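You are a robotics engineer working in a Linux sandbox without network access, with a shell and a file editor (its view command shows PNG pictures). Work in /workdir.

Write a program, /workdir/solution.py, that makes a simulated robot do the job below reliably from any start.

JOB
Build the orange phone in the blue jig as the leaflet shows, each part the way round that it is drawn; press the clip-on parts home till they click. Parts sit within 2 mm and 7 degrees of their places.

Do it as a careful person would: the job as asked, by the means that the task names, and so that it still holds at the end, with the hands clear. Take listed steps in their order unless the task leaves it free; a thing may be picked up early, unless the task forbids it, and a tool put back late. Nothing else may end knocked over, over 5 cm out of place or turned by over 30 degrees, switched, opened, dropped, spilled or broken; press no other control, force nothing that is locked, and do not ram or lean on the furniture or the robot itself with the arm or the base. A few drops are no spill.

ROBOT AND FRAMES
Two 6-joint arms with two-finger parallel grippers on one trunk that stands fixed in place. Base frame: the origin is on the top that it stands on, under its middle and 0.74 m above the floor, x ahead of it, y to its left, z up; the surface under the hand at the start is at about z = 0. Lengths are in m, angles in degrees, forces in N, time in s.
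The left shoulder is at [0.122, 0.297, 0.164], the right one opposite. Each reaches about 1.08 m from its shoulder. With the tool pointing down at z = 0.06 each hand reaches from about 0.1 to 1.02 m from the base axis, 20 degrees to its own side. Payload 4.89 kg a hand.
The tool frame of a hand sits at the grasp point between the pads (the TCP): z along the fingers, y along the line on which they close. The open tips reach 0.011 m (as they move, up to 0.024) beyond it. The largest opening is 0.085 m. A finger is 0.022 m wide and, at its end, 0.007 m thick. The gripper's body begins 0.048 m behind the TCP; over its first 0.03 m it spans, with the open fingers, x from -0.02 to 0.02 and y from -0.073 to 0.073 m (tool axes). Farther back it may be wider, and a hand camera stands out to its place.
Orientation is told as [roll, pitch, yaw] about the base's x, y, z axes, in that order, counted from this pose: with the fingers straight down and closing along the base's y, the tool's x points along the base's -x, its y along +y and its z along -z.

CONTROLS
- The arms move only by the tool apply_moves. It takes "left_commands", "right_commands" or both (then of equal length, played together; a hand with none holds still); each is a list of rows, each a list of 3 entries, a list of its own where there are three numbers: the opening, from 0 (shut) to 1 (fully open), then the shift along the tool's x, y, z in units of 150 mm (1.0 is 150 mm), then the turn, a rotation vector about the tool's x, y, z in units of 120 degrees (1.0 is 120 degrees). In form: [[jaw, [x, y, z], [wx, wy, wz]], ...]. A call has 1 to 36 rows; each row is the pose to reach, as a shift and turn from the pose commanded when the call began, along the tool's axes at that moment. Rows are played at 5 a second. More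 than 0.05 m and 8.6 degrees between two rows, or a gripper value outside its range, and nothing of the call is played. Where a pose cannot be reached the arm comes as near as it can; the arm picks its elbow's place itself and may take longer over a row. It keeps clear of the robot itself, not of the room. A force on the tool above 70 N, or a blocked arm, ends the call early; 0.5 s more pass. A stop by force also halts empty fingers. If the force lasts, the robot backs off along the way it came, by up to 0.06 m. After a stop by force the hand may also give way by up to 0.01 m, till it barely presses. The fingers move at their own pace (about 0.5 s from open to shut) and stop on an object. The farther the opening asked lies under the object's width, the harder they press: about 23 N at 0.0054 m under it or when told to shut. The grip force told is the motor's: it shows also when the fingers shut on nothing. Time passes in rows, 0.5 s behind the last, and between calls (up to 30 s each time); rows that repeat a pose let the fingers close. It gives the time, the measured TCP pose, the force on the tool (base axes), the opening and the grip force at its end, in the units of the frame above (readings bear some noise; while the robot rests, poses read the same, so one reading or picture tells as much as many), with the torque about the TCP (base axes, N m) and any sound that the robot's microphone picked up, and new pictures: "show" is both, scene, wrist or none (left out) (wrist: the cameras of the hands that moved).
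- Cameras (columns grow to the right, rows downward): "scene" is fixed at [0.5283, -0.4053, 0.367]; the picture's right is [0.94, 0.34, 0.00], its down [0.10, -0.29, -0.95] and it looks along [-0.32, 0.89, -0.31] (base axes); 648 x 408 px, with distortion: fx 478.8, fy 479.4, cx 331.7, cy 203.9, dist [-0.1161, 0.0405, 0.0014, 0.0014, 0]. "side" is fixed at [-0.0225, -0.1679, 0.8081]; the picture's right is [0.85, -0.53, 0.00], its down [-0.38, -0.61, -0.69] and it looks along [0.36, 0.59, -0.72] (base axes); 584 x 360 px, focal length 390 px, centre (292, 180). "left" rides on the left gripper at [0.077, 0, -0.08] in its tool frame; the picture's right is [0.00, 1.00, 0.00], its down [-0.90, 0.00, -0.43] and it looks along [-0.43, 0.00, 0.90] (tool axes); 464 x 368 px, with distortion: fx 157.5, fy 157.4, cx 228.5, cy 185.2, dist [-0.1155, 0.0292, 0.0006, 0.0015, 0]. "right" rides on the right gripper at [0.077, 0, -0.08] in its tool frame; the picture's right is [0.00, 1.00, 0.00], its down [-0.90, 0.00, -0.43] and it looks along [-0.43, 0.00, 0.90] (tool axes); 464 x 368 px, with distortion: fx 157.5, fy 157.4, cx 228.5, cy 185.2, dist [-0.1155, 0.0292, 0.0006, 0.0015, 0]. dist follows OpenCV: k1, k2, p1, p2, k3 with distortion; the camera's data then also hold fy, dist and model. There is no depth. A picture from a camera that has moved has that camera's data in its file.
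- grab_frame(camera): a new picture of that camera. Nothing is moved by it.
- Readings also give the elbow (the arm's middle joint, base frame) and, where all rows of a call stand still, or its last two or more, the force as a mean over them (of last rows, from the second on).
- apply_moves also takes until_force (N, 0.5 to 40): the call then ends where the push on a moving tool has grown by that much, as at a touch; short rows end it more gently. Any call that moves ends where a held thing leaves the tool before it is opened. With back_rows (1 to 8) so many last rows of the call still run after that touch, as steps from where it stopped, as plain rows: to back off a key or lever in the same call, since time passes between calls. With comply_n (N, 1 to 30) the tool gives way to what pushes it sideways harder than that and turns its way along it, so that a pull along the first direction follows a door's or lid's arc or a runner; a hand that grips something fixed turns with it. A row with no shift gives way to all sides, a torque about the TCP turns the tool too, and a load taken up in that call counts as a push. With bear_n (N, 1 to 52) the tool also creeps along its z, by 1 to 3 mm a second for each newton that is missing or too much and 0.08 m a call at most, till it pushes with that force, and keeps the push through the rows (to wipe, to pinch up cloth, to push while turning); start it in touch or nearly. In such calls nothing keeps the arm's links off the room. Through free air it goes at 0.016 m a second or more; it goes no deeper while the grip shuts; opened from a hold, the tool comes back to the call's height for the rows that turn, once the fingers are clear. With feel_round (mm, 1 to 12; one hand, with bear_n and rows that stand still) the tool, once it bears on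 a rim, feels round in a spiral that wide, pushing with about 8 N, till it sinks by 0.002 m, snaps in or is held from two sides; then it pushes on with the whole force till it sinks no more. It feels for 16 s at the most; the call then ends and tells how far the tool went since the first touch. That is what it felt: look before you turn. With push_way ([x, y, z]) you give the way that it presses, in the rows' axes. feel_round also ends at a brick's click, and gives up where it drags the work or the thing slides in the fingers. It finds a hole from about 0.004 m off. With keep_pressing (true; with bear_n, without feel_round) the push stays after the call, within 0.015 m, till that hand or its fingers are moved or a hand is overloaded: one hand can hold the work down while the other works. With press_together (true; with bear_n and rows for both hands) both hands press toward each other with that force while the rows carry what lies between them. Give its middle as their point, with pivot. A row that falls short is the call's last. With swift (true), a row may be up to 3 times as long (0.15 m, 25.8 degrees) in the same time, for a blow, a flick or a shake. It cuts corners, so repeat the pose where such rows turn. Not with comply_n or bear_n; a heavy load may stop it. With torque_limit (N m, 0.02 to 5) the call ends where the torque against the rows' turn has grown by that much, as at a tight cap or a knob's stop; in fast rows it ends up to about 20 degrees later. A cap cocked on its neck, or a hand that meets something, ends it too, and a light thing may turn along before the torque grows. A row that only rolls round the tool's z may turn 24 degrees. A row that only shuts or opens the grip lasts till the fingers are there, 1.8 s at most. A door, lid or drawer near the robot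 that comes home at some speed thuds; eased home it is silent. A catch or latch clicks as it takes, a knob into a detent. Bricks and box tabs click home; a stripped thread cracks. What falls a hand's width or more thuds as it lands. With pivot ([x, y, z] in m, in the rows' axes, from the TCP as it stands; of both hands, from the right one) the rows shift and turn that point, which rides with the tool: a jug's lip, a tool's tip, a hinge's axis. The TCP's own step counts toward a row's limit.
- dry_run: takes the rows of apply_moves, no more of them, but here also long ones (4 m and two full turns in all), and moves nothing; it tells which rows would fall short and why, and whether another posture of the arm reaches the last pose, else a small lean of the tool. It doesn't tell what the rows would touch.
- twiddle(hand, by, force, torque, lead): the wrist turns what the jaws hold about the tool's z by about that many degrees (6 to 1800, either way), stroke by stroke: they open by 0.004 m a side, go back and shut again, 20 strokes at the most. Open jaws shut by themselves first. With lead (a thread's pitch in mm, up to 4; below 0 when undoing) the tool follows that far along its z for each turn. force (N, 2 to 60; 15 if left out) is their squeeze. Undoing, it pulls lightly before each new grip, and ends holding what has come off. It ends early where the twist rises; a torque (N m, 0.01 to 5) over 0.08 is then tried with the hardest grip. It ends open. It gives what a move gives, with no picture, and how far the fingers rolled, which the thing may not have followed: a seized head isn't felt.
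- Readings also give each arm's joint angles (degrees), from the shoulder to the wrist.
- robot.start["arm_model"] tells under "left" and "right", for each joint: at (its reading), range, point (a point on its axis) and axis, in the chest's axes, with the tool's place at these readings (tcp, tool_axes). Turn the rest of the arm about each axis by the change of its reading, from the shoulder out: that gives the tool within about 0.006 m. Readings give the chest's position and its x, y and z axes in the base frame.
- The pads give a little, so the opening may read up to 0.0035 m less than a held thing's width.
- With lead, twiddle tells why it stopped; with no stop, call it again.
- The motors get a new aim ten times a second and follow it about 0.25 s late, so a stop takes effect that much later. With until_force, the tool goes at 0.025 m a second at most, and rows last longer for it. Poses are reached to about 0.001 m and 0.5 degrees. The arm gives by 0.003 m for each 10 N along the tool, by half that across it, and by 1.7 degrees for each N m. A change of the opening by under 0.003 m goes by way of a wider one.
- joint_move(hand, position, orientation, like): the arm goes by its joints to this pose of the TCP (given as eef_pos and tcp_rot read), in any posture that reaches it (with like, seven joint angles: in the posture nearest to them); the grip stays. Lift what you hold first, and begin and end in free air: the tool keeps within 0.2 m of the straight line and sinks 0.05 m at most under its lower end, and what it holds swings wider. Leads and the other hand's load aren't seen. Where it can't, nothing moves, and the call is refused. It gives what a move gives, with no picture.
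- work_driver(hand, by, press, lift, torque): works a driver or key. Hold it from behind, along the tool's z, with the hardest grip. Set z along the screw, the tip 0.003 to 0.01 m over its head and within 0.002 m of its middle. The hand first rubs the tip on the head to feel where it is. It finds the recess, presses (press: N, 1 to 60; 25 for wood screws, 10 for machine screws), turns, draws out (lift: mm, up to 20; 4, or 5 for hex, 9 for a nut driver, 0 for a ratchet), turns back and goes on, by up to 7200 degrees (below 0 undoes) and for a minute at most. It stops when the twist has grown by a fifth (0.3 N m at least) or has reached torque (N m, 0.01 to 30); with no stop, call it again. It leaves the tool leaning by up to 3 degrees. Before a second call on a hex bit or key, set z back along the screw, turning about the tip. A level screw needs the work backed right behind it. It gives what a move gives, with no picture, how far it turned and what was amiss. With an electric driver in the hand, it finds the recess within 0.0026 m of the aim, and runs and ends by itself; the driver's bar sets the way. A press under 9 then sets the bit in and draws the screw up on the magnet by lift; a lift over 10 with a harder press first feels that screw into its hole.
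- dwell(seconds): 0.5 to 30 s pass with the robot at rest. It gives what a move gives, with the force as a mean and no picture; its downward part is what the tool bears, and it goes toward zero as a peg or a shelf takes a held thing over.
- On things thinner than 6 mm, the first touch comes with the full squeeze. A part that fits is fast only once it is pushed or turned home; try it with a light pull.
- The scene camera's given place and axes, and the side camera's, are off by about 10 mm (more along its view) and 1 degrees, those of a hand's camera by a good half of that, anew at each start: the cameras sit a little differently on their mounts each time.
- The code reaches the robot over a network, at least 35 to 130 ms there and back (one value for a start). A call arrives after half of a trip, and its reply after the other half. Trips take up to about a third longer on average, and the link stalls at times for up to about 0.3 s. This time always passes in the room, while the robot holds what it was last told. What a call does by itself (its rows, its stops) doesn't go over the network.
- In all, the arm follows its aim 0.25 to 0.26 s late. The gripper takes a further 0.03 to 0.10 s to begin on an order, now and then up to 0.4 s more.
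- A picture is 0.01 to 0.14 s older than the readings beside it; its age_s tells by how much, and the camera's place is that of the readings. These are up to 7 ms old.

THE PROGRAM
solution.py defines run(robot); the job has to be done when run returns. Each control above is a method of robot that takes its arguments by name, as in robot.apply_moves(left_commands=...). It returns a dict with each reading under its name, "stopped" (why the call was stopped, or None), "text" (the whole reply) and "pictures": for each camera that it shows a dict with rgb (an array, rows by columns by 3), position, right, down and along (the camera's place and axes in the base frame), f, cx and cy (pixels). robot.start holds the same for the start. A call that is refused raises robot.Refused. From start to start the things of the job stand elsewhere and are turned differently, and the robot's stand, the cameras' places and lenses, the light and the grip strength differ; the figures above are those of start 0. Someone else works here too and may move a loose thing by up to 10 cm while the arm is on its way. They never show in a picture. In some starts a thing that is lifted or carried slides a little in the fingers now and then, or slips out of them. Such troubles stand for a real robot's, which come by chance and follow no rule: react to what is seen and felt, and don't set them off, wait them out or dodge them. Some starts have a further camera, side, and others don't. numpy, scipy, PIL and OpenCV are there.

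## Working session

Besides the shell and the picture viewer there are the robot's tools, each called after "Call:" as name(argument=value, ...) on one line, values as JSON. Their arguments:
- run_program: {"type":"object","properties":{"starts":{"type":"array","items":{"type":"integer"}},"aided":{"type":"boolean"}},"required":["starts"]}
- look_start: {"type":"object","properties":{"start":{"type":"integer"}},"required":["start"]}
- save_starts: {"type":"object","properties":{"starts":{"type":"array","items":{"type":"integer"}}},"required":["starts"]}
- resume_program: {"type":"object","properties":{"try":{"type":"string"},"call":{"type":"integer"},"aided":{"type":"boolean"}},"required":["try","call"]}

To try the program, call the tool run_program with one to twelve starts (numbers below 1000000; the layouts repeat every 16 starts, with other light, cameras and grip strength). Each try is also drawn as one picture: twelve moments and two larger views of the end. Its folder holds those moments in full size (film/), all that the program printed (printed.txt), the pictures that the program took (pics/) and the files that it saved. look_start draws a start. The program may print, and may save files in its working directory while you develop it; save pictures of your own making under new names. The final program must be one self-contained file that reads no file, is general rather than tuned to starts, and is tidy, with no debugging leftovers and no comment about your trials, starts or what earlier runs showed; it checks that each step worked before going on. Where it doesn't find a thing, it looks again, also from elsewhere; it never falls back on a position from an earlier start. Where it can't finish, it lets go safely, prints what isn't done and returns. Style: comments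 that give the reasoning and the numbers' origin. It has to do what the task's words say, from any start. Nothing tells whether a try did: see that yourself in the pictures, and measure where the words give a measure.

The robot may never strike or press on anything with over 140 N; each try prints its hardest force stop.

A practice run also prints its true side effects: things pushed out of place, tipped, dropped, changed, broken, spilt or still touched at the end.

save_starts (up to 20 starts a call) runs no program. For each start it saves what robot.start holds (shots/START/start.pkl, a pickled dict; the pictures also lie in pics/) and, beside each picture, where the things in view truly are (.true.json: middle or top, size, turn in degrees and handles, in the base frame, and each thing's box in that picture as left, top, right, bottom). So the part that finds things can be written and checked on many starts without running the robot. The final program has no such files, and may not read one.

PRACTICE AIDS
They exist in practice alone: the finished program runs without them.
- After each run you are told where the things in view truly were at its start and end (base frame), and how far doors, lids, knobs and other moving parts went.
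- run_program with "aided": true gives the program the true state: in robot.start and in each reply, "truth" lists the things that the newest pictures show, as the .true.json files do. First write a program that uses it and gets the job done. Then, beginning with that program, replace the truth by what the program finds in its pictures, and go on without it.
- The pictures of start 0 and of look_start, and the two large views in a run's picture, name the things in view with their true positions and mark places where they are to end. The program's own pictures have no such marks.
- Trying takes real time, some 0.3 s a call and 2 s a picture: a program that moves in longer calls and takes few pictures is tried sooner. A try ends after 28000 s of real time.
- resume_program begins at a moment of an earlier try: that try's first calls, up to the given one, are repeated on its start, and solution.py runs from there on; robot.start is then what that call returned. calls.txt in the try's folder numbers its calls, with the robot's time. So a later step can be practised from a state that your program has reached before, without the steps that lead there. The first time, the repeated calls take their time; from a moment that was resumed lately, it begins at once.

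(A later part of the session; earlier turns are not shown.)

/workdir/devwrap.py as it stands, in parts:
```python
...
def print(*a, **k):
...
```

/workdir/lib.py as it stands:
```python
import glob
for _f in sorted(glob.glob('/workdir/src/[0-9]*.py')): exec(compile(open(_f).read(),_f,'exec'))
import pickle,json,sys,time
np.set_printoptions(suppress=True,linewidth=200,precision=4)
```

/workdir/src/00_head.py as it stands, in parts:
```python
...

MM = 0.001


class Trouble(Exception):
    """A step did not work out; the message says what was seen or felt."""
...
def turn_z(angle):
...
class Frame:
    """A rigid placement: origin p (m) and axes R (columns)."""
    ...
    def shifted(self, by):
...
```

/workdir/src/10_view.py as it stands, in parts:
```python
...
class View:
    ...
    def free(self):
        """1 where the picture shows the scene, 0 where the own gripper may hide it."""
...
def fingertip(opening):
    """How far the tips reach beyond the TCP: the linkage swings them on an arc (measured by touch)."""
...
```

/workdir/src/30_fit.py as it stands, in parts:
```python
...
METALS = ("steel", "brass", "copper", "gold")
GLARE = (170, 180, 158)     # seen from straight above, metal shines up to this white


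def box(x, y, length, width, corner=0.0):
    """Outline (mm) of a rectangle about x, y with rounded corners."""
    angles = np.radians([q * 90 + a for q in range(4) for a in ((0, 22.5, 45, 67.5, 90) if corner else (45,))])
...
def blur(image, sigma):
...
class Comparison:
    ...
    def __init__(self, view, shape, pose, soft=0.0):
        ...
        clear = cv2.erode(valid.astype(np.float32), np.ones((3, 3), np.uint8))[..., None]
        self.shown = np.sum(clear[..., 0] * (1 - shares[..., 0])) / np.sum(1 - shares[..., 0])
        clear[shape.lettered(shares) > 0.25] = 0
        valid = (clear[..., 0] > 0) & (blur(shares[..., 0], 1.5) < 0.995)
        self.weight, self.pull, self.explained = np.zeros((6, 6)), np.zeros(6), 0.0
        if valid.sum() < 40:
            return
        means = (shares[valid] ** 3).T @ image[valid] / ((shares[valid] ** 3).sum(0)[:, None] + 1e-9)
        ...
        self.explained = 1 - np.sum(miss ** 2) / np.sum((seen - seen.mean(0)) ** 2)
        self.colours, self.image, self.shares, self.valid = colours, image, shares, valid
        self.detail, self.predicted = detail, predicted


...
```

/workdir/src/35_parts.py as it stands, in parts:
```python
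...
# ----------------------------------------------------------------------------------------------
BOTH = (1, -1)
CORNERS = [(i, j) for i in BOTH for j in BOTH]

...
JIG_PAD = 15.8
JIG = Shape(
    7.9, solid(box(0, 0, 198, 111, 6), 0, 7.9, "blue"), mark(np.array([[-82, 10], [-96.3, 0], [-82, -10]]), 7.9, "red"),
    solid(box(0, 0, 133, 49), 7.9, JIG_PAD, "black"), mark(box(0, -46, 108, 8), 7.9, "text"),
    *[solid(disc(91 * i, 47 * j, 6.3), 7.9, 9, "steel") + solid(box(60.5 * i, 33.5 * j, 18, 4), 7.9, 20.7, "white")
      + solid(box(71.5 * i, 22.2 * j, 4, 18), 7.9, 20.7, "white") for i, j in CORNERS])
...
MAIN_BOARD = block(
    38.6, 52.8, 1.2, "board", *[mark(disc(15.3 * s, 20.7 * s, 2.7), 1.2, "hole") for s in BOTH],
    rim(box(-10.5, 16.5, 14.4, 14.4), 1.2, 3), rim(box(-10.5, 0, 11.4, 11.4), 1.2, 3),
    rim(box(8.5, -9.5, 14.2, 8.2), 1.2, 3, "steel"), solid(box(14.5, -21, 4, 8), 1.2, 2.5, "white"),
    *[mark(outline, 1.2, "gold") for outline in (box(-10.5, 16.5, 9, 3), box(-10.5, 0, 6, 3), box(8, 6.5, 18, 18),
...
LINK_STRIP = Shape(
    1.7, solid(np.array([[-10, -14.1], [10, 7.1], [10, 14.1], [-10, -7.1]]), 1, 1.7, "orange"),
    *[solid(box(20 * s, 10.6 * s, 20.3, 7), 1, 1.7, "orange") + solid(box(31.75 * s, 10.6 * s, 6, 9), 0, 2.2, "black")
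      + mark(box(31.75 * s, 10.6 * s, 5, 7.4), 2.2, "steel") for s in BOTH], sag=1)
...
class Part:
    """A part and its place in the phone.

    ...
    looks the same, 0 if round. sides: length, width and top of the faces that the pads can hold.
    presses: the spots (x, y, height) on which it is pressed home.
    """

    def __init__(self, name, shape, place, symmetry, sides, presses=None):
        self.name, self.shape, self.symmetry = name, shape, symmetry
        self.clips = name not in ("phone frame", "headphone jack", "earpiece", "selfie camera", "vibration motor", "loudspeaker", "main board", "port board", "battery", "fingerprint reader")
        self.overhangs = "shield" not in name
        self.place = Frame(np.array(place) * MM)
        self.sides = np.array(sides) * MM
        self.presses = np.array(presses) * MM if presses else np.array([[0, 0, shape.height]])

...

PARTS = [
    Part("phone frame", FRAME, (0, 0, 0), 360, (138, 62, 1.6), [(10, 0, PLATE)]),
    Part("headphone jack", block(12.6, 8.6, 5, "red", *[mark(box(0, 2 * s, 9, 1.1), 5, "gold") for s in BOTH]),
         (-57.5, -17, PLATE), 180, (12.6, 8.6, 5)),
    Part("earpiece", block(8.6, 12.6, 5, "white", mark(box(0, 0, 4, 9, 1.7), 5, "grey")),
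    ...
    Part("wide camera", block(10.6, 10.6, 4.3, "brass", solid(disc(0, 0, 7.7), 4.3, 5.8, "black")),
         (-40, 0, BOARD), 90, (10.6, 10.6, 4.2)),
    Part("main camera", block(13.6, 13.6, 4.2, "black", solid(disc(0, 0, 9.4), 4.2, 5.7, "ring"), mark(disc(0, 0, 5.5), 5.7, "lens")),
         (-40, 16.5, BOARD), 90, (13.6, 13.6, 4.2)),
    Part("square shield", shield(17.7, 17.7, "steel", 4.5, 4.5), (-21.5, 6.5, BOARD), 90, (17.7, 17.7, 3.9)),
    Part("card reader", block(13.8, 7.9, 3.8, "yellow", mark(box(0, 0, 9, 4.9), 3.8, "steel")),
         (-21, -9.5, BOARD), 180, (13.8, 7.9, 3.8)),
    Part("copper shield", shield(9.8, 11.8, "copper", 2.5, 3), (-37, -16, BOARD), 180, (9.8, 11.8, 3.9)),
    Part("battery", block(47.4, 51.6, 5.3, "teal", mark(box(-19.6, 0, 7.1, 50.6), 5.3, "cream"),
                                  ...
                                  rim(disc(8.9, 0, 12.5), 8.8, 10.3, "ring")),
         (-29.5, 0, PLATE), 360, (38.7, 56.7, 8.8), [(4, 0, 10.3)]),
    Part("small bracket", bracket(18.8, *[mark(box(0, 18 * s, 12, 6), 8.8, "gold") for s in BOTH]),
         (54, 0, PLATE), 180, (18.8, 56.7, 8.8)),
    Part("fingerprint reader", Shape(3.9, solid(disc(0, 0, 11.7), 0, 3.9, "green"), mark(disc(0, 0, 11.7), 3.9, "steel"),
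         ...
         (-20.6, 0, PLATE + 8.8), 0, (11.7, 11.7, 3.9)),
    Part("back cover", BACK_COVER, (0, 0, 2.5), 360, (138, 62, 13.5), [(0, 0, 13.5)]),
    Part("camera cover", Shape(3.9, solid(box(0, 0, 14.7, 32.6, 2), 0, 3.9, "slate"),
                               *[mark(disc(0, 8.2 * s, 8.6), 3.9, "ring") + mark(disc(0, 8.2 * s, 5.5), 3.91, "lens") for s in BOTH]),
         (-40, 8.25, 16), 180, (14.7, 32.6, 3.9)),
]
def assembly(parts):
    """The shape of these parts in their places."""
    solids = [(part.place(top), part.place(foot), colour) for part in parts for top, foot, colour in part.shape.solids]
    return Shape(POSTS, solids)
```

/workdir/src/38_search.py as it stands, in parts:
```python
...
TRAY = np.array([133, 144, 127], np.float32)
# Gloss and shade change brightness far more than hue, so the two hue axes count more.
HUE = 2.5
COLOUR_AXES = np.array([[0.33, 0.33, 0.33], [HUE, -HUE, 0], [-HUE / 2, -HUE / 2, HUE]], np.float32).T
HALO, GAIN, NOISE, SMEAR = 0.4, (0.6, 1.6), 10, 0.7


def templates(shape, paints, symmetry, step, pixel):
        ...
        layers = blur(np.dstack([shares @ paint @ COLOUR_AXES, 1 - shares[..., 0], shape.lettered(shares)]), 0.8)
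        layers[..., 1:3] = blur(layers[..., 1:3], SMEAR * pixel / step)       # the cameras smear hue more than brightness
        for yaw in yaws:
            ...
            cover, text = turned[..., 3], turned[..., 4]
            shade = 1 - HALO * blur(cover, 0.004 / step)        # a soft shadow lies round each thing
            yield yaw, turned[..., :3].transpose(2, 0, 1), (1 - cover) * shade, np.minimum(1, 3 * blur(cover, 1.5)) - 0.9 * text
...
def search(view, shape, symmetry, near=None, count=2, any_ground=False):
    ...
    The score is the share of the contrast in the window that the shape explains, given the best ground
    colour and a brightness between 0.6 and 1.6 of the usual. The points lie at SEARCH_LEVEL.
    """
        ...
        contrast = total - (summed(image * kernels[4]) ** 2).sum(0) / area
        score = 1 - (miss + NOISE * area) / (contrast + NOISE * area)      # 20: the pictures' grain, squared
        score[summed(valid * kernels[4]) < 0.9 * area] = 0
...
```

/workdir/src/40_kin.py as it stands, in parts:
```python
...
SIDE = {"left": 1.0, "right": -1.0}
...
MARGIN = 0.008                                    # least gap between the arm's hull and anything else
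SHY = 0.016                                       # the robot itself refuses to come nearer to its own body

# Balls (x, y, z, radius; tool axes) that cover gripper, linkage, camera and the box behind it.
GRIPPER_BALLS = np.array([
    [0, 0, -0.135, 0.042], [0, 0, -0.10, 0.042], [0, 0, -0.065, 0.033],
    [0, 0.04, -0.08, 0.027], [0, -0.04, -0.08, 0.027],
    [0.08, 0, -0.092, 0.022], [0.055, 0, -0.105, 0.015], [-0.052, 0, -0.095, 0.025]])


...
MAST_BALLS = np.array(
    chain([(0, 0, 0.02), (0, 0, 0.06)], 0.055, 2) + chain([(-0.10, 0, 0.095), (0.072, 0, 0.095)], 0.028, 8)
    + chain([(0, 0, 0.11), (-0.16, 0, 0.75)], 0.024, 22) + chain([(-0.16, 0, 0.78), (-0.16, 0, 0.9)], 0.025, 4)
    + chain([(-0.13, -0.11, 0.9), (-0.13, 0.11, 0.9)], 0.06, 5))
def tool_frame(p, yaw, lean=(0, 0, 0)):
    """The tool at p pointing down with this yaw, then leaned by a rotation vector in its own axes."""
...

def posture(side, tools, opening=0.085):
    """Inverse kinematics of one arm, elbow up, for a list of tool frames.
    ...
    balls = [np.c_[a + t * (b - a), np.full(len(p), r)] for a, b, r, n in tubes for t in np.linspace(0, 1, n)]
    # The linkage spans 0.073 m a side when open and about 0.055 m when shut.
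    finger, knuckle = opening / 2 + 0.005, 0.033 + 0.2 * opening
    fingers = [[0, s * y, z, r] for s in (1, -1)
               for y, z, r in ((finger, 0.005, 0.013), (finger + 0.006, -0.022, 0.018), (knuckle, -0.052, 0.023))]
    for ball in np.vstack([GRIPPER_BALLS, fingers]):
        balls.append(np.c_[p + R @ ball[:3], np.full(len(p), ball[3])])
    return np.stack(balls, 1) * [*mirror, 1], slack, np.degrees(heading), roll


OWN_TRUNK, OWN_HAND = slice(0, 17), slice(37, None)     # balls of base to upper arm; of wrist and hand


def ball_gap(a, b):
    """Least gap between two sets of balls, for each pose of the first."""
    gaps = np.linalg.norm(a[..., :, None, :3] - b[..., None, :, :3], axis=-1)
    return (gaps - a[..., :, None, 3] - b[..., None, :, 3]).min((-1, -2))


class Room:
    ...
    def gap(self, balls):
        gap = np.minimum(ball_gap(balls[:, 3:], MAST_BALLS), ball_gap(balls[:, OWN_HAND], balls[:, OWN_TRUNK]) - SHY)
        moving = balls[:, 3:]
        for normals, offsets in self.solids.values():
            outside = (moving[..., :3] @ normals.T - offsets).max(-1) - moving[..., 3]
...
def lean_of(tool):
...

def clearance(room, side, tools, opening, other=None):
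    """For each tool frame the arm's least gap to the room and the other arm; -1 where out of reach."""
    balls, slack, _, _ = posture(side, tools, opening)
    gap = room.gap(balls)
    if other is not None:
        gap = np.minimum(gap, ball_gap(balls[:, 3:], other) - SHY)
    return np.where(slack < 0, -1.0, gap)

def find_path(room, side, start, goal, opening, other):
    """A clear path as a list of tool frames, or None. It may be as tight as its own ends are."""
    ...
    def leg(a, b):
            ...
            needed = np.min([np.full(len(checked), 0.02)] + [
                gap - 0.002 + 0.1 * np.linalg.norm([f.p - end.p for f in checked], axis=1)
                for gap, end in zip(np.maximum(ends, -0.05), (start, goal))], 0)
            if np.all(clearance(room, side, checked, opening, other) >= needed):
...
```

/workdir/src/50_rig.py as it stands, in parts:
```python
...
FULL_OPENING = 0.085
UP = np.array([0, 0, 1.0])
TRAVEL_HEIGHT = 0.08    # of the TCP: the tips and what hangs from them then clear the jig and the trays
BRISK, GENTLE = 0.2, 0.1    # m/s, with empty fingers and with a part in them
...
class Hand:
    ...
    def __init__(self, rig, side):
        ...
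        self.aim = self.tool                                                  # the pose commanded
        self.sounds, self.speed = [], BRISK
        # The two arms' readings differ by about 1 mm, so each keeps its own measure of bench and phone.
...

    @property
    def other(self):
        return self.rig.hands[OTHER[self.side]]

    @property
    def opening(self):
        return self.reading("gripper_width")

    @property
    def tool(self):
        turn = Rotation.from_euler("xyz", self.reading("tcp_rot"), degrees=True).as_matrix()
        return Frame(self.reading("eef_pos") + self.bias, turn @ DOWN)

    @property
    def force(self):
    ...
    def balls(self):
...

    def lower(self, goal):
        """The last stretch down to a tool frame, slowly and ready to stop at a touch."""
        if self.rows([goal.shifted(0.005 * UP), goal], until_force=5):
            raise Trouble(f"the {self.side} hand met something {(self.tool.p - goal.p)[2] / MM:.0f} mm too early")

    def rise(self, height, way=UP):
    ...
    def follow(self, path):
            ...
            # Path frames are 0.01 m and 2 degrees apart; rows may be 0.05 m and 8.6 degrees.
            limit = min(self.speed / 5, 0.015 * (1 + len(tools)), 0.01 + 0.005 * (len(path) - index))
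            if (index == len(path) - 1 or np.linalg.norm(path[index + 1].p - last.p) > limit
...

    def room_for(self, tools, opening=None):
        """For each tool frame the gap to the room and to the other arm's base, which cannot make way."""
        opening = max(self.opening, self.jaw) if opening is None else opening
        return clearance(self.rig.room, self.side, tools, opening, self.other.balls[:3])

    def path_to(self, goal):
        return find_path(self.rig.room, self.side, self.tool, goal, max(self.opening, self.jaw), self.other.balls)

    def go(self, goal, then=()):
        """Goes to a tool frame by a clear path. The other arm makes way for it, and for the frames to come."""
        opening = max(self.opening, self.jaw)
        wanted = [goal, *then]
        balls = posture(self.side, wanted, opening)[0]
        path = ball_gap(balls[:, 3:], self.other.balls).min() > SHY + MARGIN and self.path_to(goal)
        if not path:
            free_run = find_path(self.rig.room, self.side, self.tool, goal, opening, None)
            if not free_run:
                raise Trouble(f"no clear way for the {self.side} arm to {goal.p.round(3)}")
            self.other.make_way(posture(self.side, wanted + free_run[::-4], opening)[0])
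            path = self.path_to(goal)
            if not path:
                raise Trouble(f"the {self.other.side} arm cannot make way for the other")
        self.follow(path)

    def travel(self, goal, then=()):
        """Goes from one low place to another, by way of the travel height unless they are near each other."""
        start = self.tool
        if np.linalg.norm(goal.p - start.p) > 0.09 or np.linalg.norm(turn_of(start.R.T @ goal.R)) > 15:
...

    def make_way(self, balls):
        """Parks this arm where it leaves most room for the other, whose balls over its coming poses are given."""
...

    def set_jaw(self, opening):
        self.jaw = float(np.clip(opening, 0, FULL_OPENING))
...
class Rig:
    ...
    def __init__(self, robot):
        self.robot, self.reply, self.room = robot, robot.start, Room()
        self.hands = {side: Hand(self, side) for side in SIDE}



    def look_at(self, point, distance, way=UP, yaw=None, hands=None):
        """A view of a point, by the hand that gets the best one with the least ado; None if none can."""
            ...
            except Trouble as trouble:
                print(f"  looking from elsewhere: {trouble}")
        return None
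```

```bash
cd /workdir
python3 - <<'E'
import re
def sub(path, old, new, count=1):
    s=open(path).read(); assert old in s, (path, old[:60]); open(path,'w').write(s.replace(old,new,count))

# ---- fit: likeness
sub('src/30_fit.py','''        self.shown = np.sum(clear[..., 0] * (1 - shares[..., 0])) / np.sum(1 - shares[..., 0])
''','')
sub('src/30_fit.py','''        self.weight, self.pull, self.explained = np.zeros((6, 6)), np.zeros(6), 0.0
''','''        self.weight, self.pull, self.explained = np.zeros((6, 6)), np.zeros(6), 0.0
        self.shape, self.shares, self.colours = shape, shares[valid], image[valid] @ COLOUR_AXES
''')
sub('src/30_fit.py','''        self.colours, self.image, self.shares, self.valid = colours, image, shares, valid
        self.detail, self.predicted = detail, predicted
''','''
    @property
    def likeness(self):
        """Like explained, but in the shape's usual colours: only the ground's and the brightness are free."""
        if not self.explained:
            return 0.0
        misses = []
        for paint in self.shape.paints:
            terms = np.dstack([self.shares[:, :1, None] * np.eye(3), self.shares @ paint @ COLOUR_AXES])
            amounts = np.linalg.lstsq(terms.reshape(-1, 4), self.colours.ravel(), rcond=None)[0]
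            amounts[3] = np.clip(amounts[3], *BRIGHTNESS)
            misses.append(np.sum((terms @ amounts - self.colours) ** 2))
        return 1 - min(misses) / np.sum((self.colours - self.colours.mean(0)) ** 2)
''')
sub('src/30_fit.py','''GLARE = (170, 180, 158)     # seen from straight above, metal shines up to this white
''','''GLARE = (170, 180, 158)     # seen from straight above, metal shines up to this white
BRIGHTNESS = (0.6, 1.6)     # a face in shade or with a sheen has this share of its typical brightness
# Brightness, red against green, blue against both. Gloss and shade hardly change hue, so it counts more.
COLOUR_AXES = np.array([[0.33, 0.33, 0.33], [2.5, -2.5, 0], [-1.25, -1.25, 2.5]], np.float32).T
''')
sub('src/38_search.py','''# Gloss and shade change brightness far more than hue, so the two hue axes count more.
HUE = 2.5
COLOUR_AXES = np.array([[0.33, 0.33, 0.33], [HUE, -HUE, 0], [-HUE / 2, -HUE / 2, HUE]], np.float32).T
HALO, GAIN, NOISE, SMEAR = 0.4, (0.6, 1.6), 10, 0.7
''','''GRAIN = 10                  # the variance that the pictures' grain leaves in a cell
''')
sub('src/38_search.py','SMEAR * pixel / step)       #','0.7 * pixel / step)     #')
sub('src/38_search.py','1 - HALO * blur(cover, 0.004 / step)        #','1 - 0.4 * blur(cover, 0.004 / step)     #')
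sub('src/38_search.py','*GAIN)','*BRIGHTNESS)')
sub('src/38_search.py','''(miss + NOISE * area) / (contrast + NOISE * area)      # 20: the pictures' grain, squared''','(miss + GRAIN * area) / (contrast + GRAIN * area)')
sub('src/38_search.py','''colour and a brightness between 0.6 and 1.6 of the usual. The points''','''colour and brightness. The points''')

# ---- parts: explicit clips
sub('src/35_parts.py','''    presses: the spots (x, y, height) on which it is pressed home.
''','''    presses: the spots (x, y, height) on which it is pressed home. clips: whether it clicks in.
''')
sub('src/35_parts.py','''    def __init__(self, name, shape, place, symmetry, sides, presses=None):
        self.name, self.shape, self.symmetry = name, shape, symmetry
        self.clips = name not in ("phone frame", "headphone jack", "earpiece", "selfie camera", "vibration motor", "loudspeaker", "main board", "port board", "battery", "fingerprint reader")
        self.overhangs = "shield" not in name
        self.place = Frame(np.array(place) * MM)
        self.sides = np.array(sides) * MM
''','''    def __init__(self, name, shape, place, symmetry, sides, presses=None, clips=False):
        self.name, self.shape, self.symmetry, self.clips = name, shape, symmetry, clips
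        self.place = Frame(np.array(place) * MM)
        self.sides = np.array(sides) * MM
        self.thin = self.sides[2] < 3 * MM      # the fingertips have to reach below its foot
        self.long = shape.reach > 0.02
''')
s=open('src/35_parts.py').read()
for tail in ['(10.6, 10.6, 4.2))','(13.6, 13.6, 4.2))','(17.7, 17.7, 3.9))','(13.8, 7.9, 3.8))','(9.8, 11.8, 3.9))','for s in BOTH]),\n    Part("large','[(4, 0, 10.3)])','(18.8, 56.7, 8.8))','[(0, 0, 13.5)])','(14.7, 32.6, 3.9))']:
    assert s.count(tail)==1,tail
    if tail.startswith('for s'): s=s.replace(tail,'for s in BOTH],\n         clips=True),\n    Part("large')
    else: s=s.replace(tail,tail[:-1]+', clips=True)')
s=s.replace(''']
def assembly''',''']


def assembly''').replace('''PARTS = [
''','''# In the leaflet's order. Within a step, each part comes while the fingers still have room beside it.
PARTS = [
''')
open('src/35_parts.py','w').write(s)

# ---- kinematics: hull instead of opening
k='src/40_kin.py'
sub(k,'''# Balls (x, y, z, radius; tool axes) that cover gripper, linkage, camera and the box behind it.
GRIPPER_BALLS = np.array([
    [0, 0, -0.135, 0.042], [0, 0, -0.10, 0.042], [0, 0, -0.065, 0.033],
    [0, 0.04, -0.08, 0.027], [0, -0.04, -0.08, 0.027],
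    [0.08, 0, -0.092, 0.022], [0.055, 0, -0.105, 0.015], [-0.052, 0, -0.095, 0.025]])
''','''
def hand_hull(opening, load=()):
    """Balls (x, y, z, radius; tool axes) that cover a hand and what it holds."""
    # Toward its own body the robot reckons with this much linkage at any opening (tried with dry_run).
    reckoned = [[0, s * 0.05, -0.065, 0.031] for s in BOTH]
    body = [[0, 0, -0.135, 0.042], [0, 0, -0.10, 0.042], [0, 0, -0.065, 0.033], [0, 0.04, -0.08, 0.027],
            [0, -0.04, -0.08, 0.027], [0.08, 0, -0.092, 0.022], [0.055, 0, -0.105, 0.015], [-0.052, 0, -0.095, 0.025]]
    # The linkage spans 0.073 m a side when open and about 0.055 m when shut.
    finger, knuckle = opening / 2 + 0.005, 0.033 + 0.2 * opening
    fingers = [[0, s * y, z, r] for s in BOTH
               for y, z, r in ((finger, 0.005, 0.013), (finger + 0.006, -0.022, 0.018), (knuckle, -0.052, 0.023))]
    return np.array([*reckoned, *body, *fingers, *load])
''')
sub(k,'def posture(side, tools, opening=0.085):','def posture(side, tools, hull=()):')
sub(k,'''    # The linkage spans 0.073 m a side when open and about 0.055 m when shut.
    finger, knuckle = opening / 2 + 0.005, 0.033 + 0.2 * opening
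    fingers = [[0, s * y, z, r] for s in (1, -1)
               for y, z, r in ((finger, 0.005, 0.013), (finger + 0.006, -0.022, 0.018), (knuckle, -0.052, 0.023))]
    for ball in np.vstack([GRIPPER_BALLS, fingers]):
        balls.append(np.c_[p + R @ ball[:3], np.full(len(p), ball[3])])
''','''    balls += [np.c_[p + R @ ball[:3], np.full(len(p), ball[3])] for ball in hull]
''')
sub(k,'''OWN_TRUNK, OWN_HAND = slice(0, 17), slice(37, None)     # balls of base to upper arm; of wrist and hand
''','''# Among an arm's balls: its base, base to upper arm, wrist and hand, the linkage as the robot reckons it.
BASE, TRUNK, HAND, RECKONED = slice(0, 3), slice(0, 17), slice(37, None), slice(45, 47)
''')
sub(k,'''        gap = np.minimum(ball_gap(balls[:, 3:], MAST_BALLS), ball_gap(balls[:, OWN_HAND], balls[:, OWN_TRUNK]) - SHY)
        moving = balls[:, 3:]
''','''        moving = np.delete(balls, np.r_[BASE, RECKONED], 1)
        gap = np.minimum(ball_gap(moving, MAST_BALLS), ball_gap(balls[:, HAND], balls[:, TRUNK]) - SHY)
''')
sub(k,'''    gaps = np.linalg.norm(a[..., :, None, :3] - b[..., None, :, :3], axis=-1)
    return (gaps - a[..., :, None, 3] - b[..., None, :, 3]).min((-1, -2))
''','''    squares = sum((a[..., :, None, axis] - b[..., None, :, axis]) ** 2 for axis in range(3))
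    return (np.sqrt(squares) - a[..., :, None, 3] - b[..., None, :, 3]).min((-1, -2))
''')
s=open(k).read()
s=s.replace('def clearance(room, side, tools, opening, other=None)','def clearance(room, side, tools, hull, other=None)').replace('posture(side, tools, opening)','posture(side, tools, hull)')
s=s.replace('ball_gap(balls[:, 3:], other) - SHY','ball_gap(balls, other) - SHY').replace('def find_path(room, side, start, goal, opening, other)','def find_path(room, side, start, goal, hull, other)').replace(', opening, other)',', hull, other)')
open(k,'w').write(s)
sub('src/35_parts.py','BOTH = (1, -1)\n','')
sub('src/00_head.py','MM = 0.001\n','MM = 0.001\nBOTH = (1, -1)\nUP = np.array([0, 0, 1.0])\n')
sub('src/50_rig.py','UP = np.array([0, 0, 1.0])\n','')
E
grep -n "opening" src/40_kin.py
```

```text
16:def hand_hull(opening, load=()):
18:    # Toward its own body the robot reckons with this much linkage at any opening (tried with dry_run).
23:    finger, knuckle = opening / 2 + 0.005, 0.033 + 0.2 * opening
```

```bash
cd /workdir; python3 - <<'E'
def sub(path, old, new, count=1):
    s=open(path).read(); assert old in s, (path, old[:60]); open(path,'w').write(s.replace(old,new,count))
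k='src/40_kin.py'
sub(k,'ball_gap(balls, other) - SHY','ball_gap(balls[:, BASE.stop:], other) - SHY')
sub(k,'''                gap - 0.002 + 0.1 * np.linalg.norm([f.p - end.p for f in checked], axis=1)
''','''                gap - 0.002 + 0.1 * np.maximum(0, np.linalg.norm([f.p - end.p for f in checked], axis=1) - 0.035)
''')
r='src/50_rig.py'
sub(r,'self.sounds, self.speed = [], BRISK','self.sounds, self.load = [], []                                       # load: balls round what it holds')
sub(r,'''    @property
    def balls(self):
        return posture(self.side, [self.tool], self.opening)[0][0]
''','''    @property
    def hull(self):
        return hand_hull(max(self.opening, self.jaw), self.load)

    @property
    def balls(self):
        return posture(self.side, [self.tool], self.hull)[0][0]
''')
sub(r,'''    def lower(self, goal):
        """The last stretch down to a tool frame, slowly and ready to stop at a touch."""
        if self.rows([goal.shifted(0.005 * UP), goal], until_force=5):
            raise Trouble(f"the {self.side} hand met something {(self.tool.p - goal.p)[2] / MM:.0f} mm too early")
''','''    def lower(self, goal, way=UP):
        """The last stretch down to a tool frame, slowly and ready to stop at a touch."""
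        stopped = self.rows([goal.shifted(0.005 * way), goal], until_force=5)
        miss = self.tool.p - goal.p
        if stopped:
            self.aim = goal.shifted(miss @ way * way)       # after a touch the commanded pose stays on its line
        if np.linalg.norm(miss) > (1.2 if stopped else 2.5) * MM:
            raise Trouble(f"the {self.side} hand {'met something' if stopped else 'stays'} {np.linalg.norm(miss) / MM:.0f} mm short")
''')
sub(r,'limit = min(self.speed / 5,','limit = min((GENTLE if self.load else BRISK) / 5,')
s=open(r).read()
a=s.index('    def room_for'); b=s.index('    def travel')
s=s[:a]+'''    def room_for(self, tools, opening=None):
        """For each tool frame the gap to the room and to the other arm's base, which cannot make way."""
        hull = self.hull if opening is None else hand_hull(opening)
        return clearance(self.rig.room, self.side, tools, hull, self.other.balls[BASE])

    def path_to(self, goal):
        return find_path(self.rig.room, self.side, self.tool, goal, self.hull, self.other.balls)

    def go(self, goal, then=()):
        """Goes to a tool frame by a clear path. The other arm makes way for it, and for the frames to come."""
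        wanted = posture(self.side, [goal, *then], self.hull)[0]
        path = ball_gap(wanted, self.other.balls[BASE.stop:]).min() > SHY + MARGIN and self.path_to(goal)
        if not path:
            free_run = find_path(self.rig.room, self.side, self.tool, goal, self.hull, self.other.balls[BASE])
            if not free_run:
                raise Trouble(f"no clear way for the {self.side} arm to {goal.p.round(3)}")
            for park in self.other.parks(wanted, posture(self.side, free_run[::-5], self.hull)[0])[:12]:
                path = self.other.path_to(park) and find_path(
                    self.rig.room, self.side, self.tool, goal, self.hull, posture(self.other.side, [park], self.other.hull)[0][0])
                if path:
                    self.other.follow(self.other.path_to(park))
                    break
            else:
                raise Trouble(f"the {self.other.side} arm cannot make way for the other")
        self.follow(path)

'''+s[b:]
a=s.index('    def make_way'); b=s.index('    def set_jaw')
s=s[:a]+'''    def parks(self, *others):
        """Tool frames in which this arm is out of the other's way, best first.

        others: the other arm's balls in the poses that it has to reach, and in those that it may pass.
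        """
        roll = np.clip(posture(self.side, [self.tool])[3][0], -90, 90)
        parks = [polar_tool(self.side, heading, reach, z, roll) for heading in range(-120, 106, 15)
                 for reach in (0.22, 0.32, 0.45) for z in (0.3, 0.45, 0.62)]
        parks = [park for park, gap in zip(parks, clearance(self.rig.room, self.side, parks, self.hull)) if gap > 0.025]
        gaps = np.array([[ball_gap(balls, own[BASE.stop:]).min() for balls in others]
                         for own in posture(self.side, parks, self.hull)[0]])
        costs = 0.02 * np.linalg.norm([park.p - self.tool.p for park in parks], axis=1) - np.minimum(gaps, 0.12).mean(1)
        return [parks[index] for index in np.argsort(costs) if gaps[index, 0] > SHY + MARGIN]

'''+s[b:]
s=s.replace('''for side in SIDE}



    def look_at''','''for side in SIDE}

    def look_at''').replace('''                print(f"  looking from elsewhere: {trouble}")
        return None''','''                print(f"  looking from elsewhere: {trouble}")
        return None
''')
open(r,'w').write(s)
E
cat > src/60_grips.py <<'E'


# ----------------------------------------------------------------------------------------------
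# Where the fingers can go
# ----------------------------------------------------------------------------------------------
FINGER_HALF_WIDTH, FINGER_THICKNESS = 0.011, 0.007
PLAY, RELEASE = 0.003, 0.0015       # between each open pad and the part: in the open, and among other parts
# Leaning about the closing line keeps the wrist off the bases, the mast and the walls.
LEANS = (0, 12, -12, 22, -22, 32, -32, 42, -42)
# With under 2 mm of a side between them, the tips ride over its top; from 3.6 mm on they hold well.
DEPTHS = np.array([2.4, 2.8, 3.6, 6]) * MM
SKIM = 0.6 * MM                     # the tips stay this far over what a part lies on


def nip_frame(point, closing, lean, opening):
    """The tool that closes along this direction (degrees), with the fingertips' lowest edge at the point.

    Upright, that is the middle of their ends; leaned, it is their lower corner.
    """
    return tool_frame(point, closing - 90, (0, lean, 0)) @ Frame([FINGER_HALF_WIDTH * np.sign(lean), 0, -fingertip(opening)])


def finger_points(opening, play):
    """Points (tool axes) on the ends and narrow faces of the fingers, which may open by play a side.

    The fingers are taken 0.8 mm larger all round, since the arm stops about that far from its aim.
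    """
    edge, thickness = FINGER_HALF_WIDTH + 0.8 * MM, FINGER_THICKNESS + 0.8 * MM + play
    x, back = np.array([(x, 0) for x in np.linspace(-edge, edge, 33)] + [(s * edge, z * MM) for s in BOTH for z in range(1, 12)]).T
    across = opening / 2 + np.linspace(0, thickness, 14)
    return np.stack(np.broadcast_arrays(x, np.r_[across, -across][:, None], fingertip(opening) - back), -1).reshape(-1, 3)


class Relief:
    """Heights of the jig and of what is built in it, in the frame's axes."""

    STEP, SIZE = 0.25 * MM, np.array([900, 560])

    def __init__(self, parts):
        self.heights = np.full(self.SIZE, -JIG_PAD * MM, np.float32)
        # The fingers may land on the frame and the boards. A finger beside another part could wedge there
        # and lift the whole board out, so those count 0.8 mm higher.
        placed = [(JIG, Frame([0, 0, -JIG_PAD * MM]))]
        placed += [(part.shape, part.place.shifted((0 if part.thin else 0.8 * MM) * UP)) for part in parts]
        for top in sorted((pose(top) for shape, pose in placed for top, _, _ in shape.solids), key=lambda ring: ring[0, 2]):
            cv2.fillConvexPoly(self.heights, self.cells(top)[:, ::-1], float(top[0, 2]))

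    def cells(self, points):
        return np.clip(points[:, :2] / self.STEP + self.SIZE / 2, 0, self.SIZE - 1).round().astype(np.int32)

    def headroom(self, points):
        return np.min(points[:, 2] - self.heights[tuple(self.cells(points).T)])


class Grip:
    """A way to hold a part.

    tool: the tool in the part's axes. under: how far the tips reach below the part's foot. short: how
    far above its seat the part still is when the fingers meet walls or neighbours.
    """

    def __init__(self, part, relief, closing, lean, along, depth):
        self.width, self.closing, self.lean, self.depth = part.sides[closing // 90 % 2], closing, lean, depth
        self.kind = (closing, lean, round(along / 0.03))
        # Along the tool's x: the finger's middle, or its low corner 2.5 mm past the part's middle.
        point = turn_z(closing + 90) @ [along - 2.5 * MM * np.sign(lean), 0, part.sides[2] - depth]
        self.tool = nip_frame(point, closing, lean, self.width)
        self.points = self.tool(finger_points(self.width, RELEASE))
        self.under = depth - part.sides[2]
        self.short = max(0.0, -relief.headroom(part.place(self.points)))
        self.weakness = (0.04 * abs(along) - min(depth, DEPTHS[2]) - 0.15 * depth) / MM + 0.04 * abs(lean) + 0.4 * bool(lean)


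def all_grips(part, relief):
    """The grips to choose from, each with its cost for setting the part in."""
    found, depths = [], {*DEPTHS, np.clip(part.sides[2] - SKIM, DEPTHS[0], DEPTHS[-1])}
    for closing in (0, 90, 180, 270):
        if part.sides[closing // 90 % 2] < FULL_OPENING - 0.008:
            # The strip's two plugs lie at opposite ends of the pads, so it can only be held square.
            square = part.shape is LINK_STRIP
            for lean in LEANS[:1] if square else LEANS:
                # The pads have to cover a small part's middle; the frame and the cover can be held off it.
                shifts = [0] if square else [0, 1.5, -1.5] if lean else [*range(-10, 11)]
                shifts += [-34, 34] if part.shape.reach > 0.06 else []
                found += [Grip(part, relief, closing, lean, along * MM, depth) for along in shifts for depth in depths]
    # Let go within the 2 mm of a pocket's walls, a part is guided to its seat; from higher up it tumbles.
    guided = max(2 * MM, min(grip.short for grip in found) + 1.5 * MM)
    for grip in found:
        grip.cost = grip.weakness + (0.6 * grip.short + 3 * max(0, grip.short - guided)) / MM
    return found


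def press_tools(part, spot, relief):
    """Tool frames (phone's axes) that put the shut fingertips on a spot of the seated part, clear of
    its neighbours, with a cost each."""
    points, found = finger_points(0.0, 0.0), []
    for closing in (0, 90, 180, 270):
        for lean in LEANS[:-2]:
            options = []
            for x in (0,) if lean else (0, 3, -3, 6, -6, 9, -9):
                for y in (0, 2, -2, 4, -4):
                    tool = part.place @ nip_frame(spot + turn_z(closing + 90) @ [x * MM, y * MM, 0], closing, lean, 0.0)
                    short = max(0.0, -relief.headroom(tool(points)))
                    options.append((3 * short / MM + 0.05 * np.hypot(x, 2 * y) + 0.02 * abs(lean) + 0.3 * bool(lean), tool))
            found.append(min(options, key=lambda option: option[0]))
    return found
E
cat > /tmp/a.py <<'E'
import sys; sys.path.insert(0,'/workdir')
from dev import *
for k,p in enumerate(PARTS):
    t=time.time(); R=Relief(PARTS[:k]); G=[g for g in all_grips(p,R) if g.under<=(0.005 if p.thin else -SKIM)+1e-9]
    best={}
    for g in sorted(G,key=lambda g:g.cost): best.setdefault(g.kind,g)
    def al(g): return (turn_z(g.closing+90).T@g.tool([FINGER_HALF_WIDTH*-np.sign(g.lean),0,fingertip(g.width)]))[0]*1e3
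    P=sorted(press_tools(p,p.presses[0],R),key=lambda o:o[0])
    print(f'{p.name[:13]:13s}',' '.join(f'c{g.closing}l{g.lean}a{al(g):.0f}d{g.depth*1e3:.1f}s{g.short*1e3:.1f}={g.cost:.1f}' for g in best.values() if g.closing<180 and g.kind[2]==0 and abs(g.lean) in (0,22) and g.cost<6),f'| press {P[0][0]:.1f} l{lean_of(P[0][1])[1]:.0f}')
E
python3 /tmp/a.py
```

```text
phone frame   c90l0a0d6.0s0.0=-4.5 c90l22a-2d6.0s0.0=-3.2 c90l-22a2d6.0s0.0=-3.2 | press 0.0 l0
headphone jac c90l0a0d3.6s0.6=-3.8 c0l0a9d3.6s0.6=-3.4 c0l-22a2d3.6s0.9=-2.3 c90l22a-2d3.6s0.9=-2.3 c90l-22a2d3.6s0.9=-2.3 c0l22a-1d3.6s0.9=-2.3 | press 0.0 l0
earpiece      c0l0a0d3.6s0.6=-3.8 c0l22a-2d3.6s0.9=-2.3 c0l-22a2d3.6s0.9=-2.3 c90l0a0d2.4s3.2=2.8 c90l22a-2d2.4s3.5=5.2 c90l-22a2d2.4s3.5=5.2 | press 0.0 l0
selfie camera c0l0a0d3.6s0.9=-3.6 c0l22a-2d3.6s1.2=-2.1 c0l-22a2d3.6s1.2=-2.1 c90l0a0d2.4s3.5=3.9 c90l22a-4d2.4s3.5=5.3 c90l-22a4d2.4s3.5=5.3 | press 0.0 l0
vibration mot c0l0a-1d3.4s0.9=-3.3 c0l-22a4d3.4s0.9=-2.0 c90l22a-4d3.4s0.9=-2.0 c90l-22a4d3.4s0.9=-2.0 c0l22a-2d3.4s1.2=-1.9 c90l0a0d2.4s2.1=-1.2 | press 0.0 l0
loudspeaker   c0l0a0d3.6s0.6=-3.8 c90l0a0d3.6s0.6=-3.8 c0l22a-2d3.6s0.9=-2.3 c0l-22a2d3.6s0.9=-2.3 c90l22a-2d3.6s0.9=-2.3 c90l-22a2d3.6s0.9=-2.3 | press 0.0 l0
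main board    c90l0a0d3.6s0.8=-3.7 c90l22a-2d3.6s1.1=-2.2 c90l-22a2d3.6s1.1=-2.2 | press 0.0 l0
port board    c0l22a-2d3.6s1.0=-2.3 c0l-22a2d3.6s1.0=-2.3 c0l0a-2d2.8s1.5=-2.2 | press 0.0 l0
wide camera   c90l0a-1d3.6s1.2=-3.4 c0l0a0d2.8s1.5=-2.3 c90l22a-2d3.6s1.5=-2.0 c90l-22a2d3.6s1.5=-2.0 c0l22a-2d2.8s1.8=-0.9 c0l-22a2d2.8s1.8=-0.9 | press 0.0 l0
main camera   c0l0a0d3.6s2.3=-2.8 c0l22a-4d3.6s2.0=-1.6 c0l-22a2d3.6s2.3=-1.5 | press 0.0 l0
square shield c90l0a-1d3.3s1.2=-3.0 c90l22a-2d3.3s1.5=-1.6 c90l-22a2d3.3s1.5=-1.6 c0l-22a1d2.4s3.5=5.1 | press 0.0 l0
card reader   c0l0a-8d3.2s1.2=-2.6 c0l-22a1d3.2s1.5=-1.4 c0l22a-4d3.2s1.6=-1.4 c90l0a0d2.4s3.3=3.2 c90l22a-2d2.4s3.6=5.5 c90l-22a2d2.4s3.6=5.5 | press 0.2 l0
copper shield c0l0a-10d3.3s2.3=-2.0 c0l22a-2d3.3s2.6=-1.0 c0l-22a1d3.3s2.6=-0.9 c90l22a-4d2.4s3.7=3.4 | press 0.2 l0
battery       c90l0a0d4.7s0.0=-4.3 c90l22a-2d4.7s0.0=-3.0 c90l-22a2d4.7s0.0=-3.0 | press 0.0 l0
link strip    c0l0a0d3.6s4.9=-1.2 | press 0.0 l0
large bracket c90l0a0d6.0s0.0=-4.5 c0l0a0d3.6s0.9=-3.6 c90l22a-2d6.0s0.0=-3.2 c90l-22a2d6.0s0.0=-3.2 c0l22a-2d3.6s1.2=-2.1 c0l-22a2d3.6s1.2=-2.1 | press 0.0 l0
small bracket c90l0a0d6.0s0.0=-4.5 c0l0a0d3.6s0.9=-3.6 c90l22a-2d6.0s0.0=-3.2 c90l-22a2d6.0s0.0=-3.2 c0l22a-2d3.6s1.2=-2.1 c0l-22a2d3.6s1.2=-2.1 | press 0.0 l0
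fingerprint r c0l0a0d3.3s1.7=-2.8 c90l0a0d3.3s1.7=-2.8 c0l22a-4d3.3s1.7=-1.4 c90l22a-4d3.3s1.7=-1.4 c0l-22a4d3.3s1.7=-1.4 c90l-22a2d3.3s2.0=-1.3 | press 0.0 l0
back cover    c90l0a0d6.0s0.0=-4.5 c90l22a-2d6.0s0.0=-3.2 c90l-22a2d6.0s0.0=-3.2 | press 0.0 l0
camera cover  c0l0a0d3.3s1.6=-2.8 c90l0a0d3.3s1.6=-2.8 c0l22a-2d3.3s1.9=-1.4 c0l-22a2d3.3s1.9=-1.4 c90l22a-2d3.3s1.9=-1.4 c90l-22a2d3.3s1.9=-1.4 | press 0.0 l0
```

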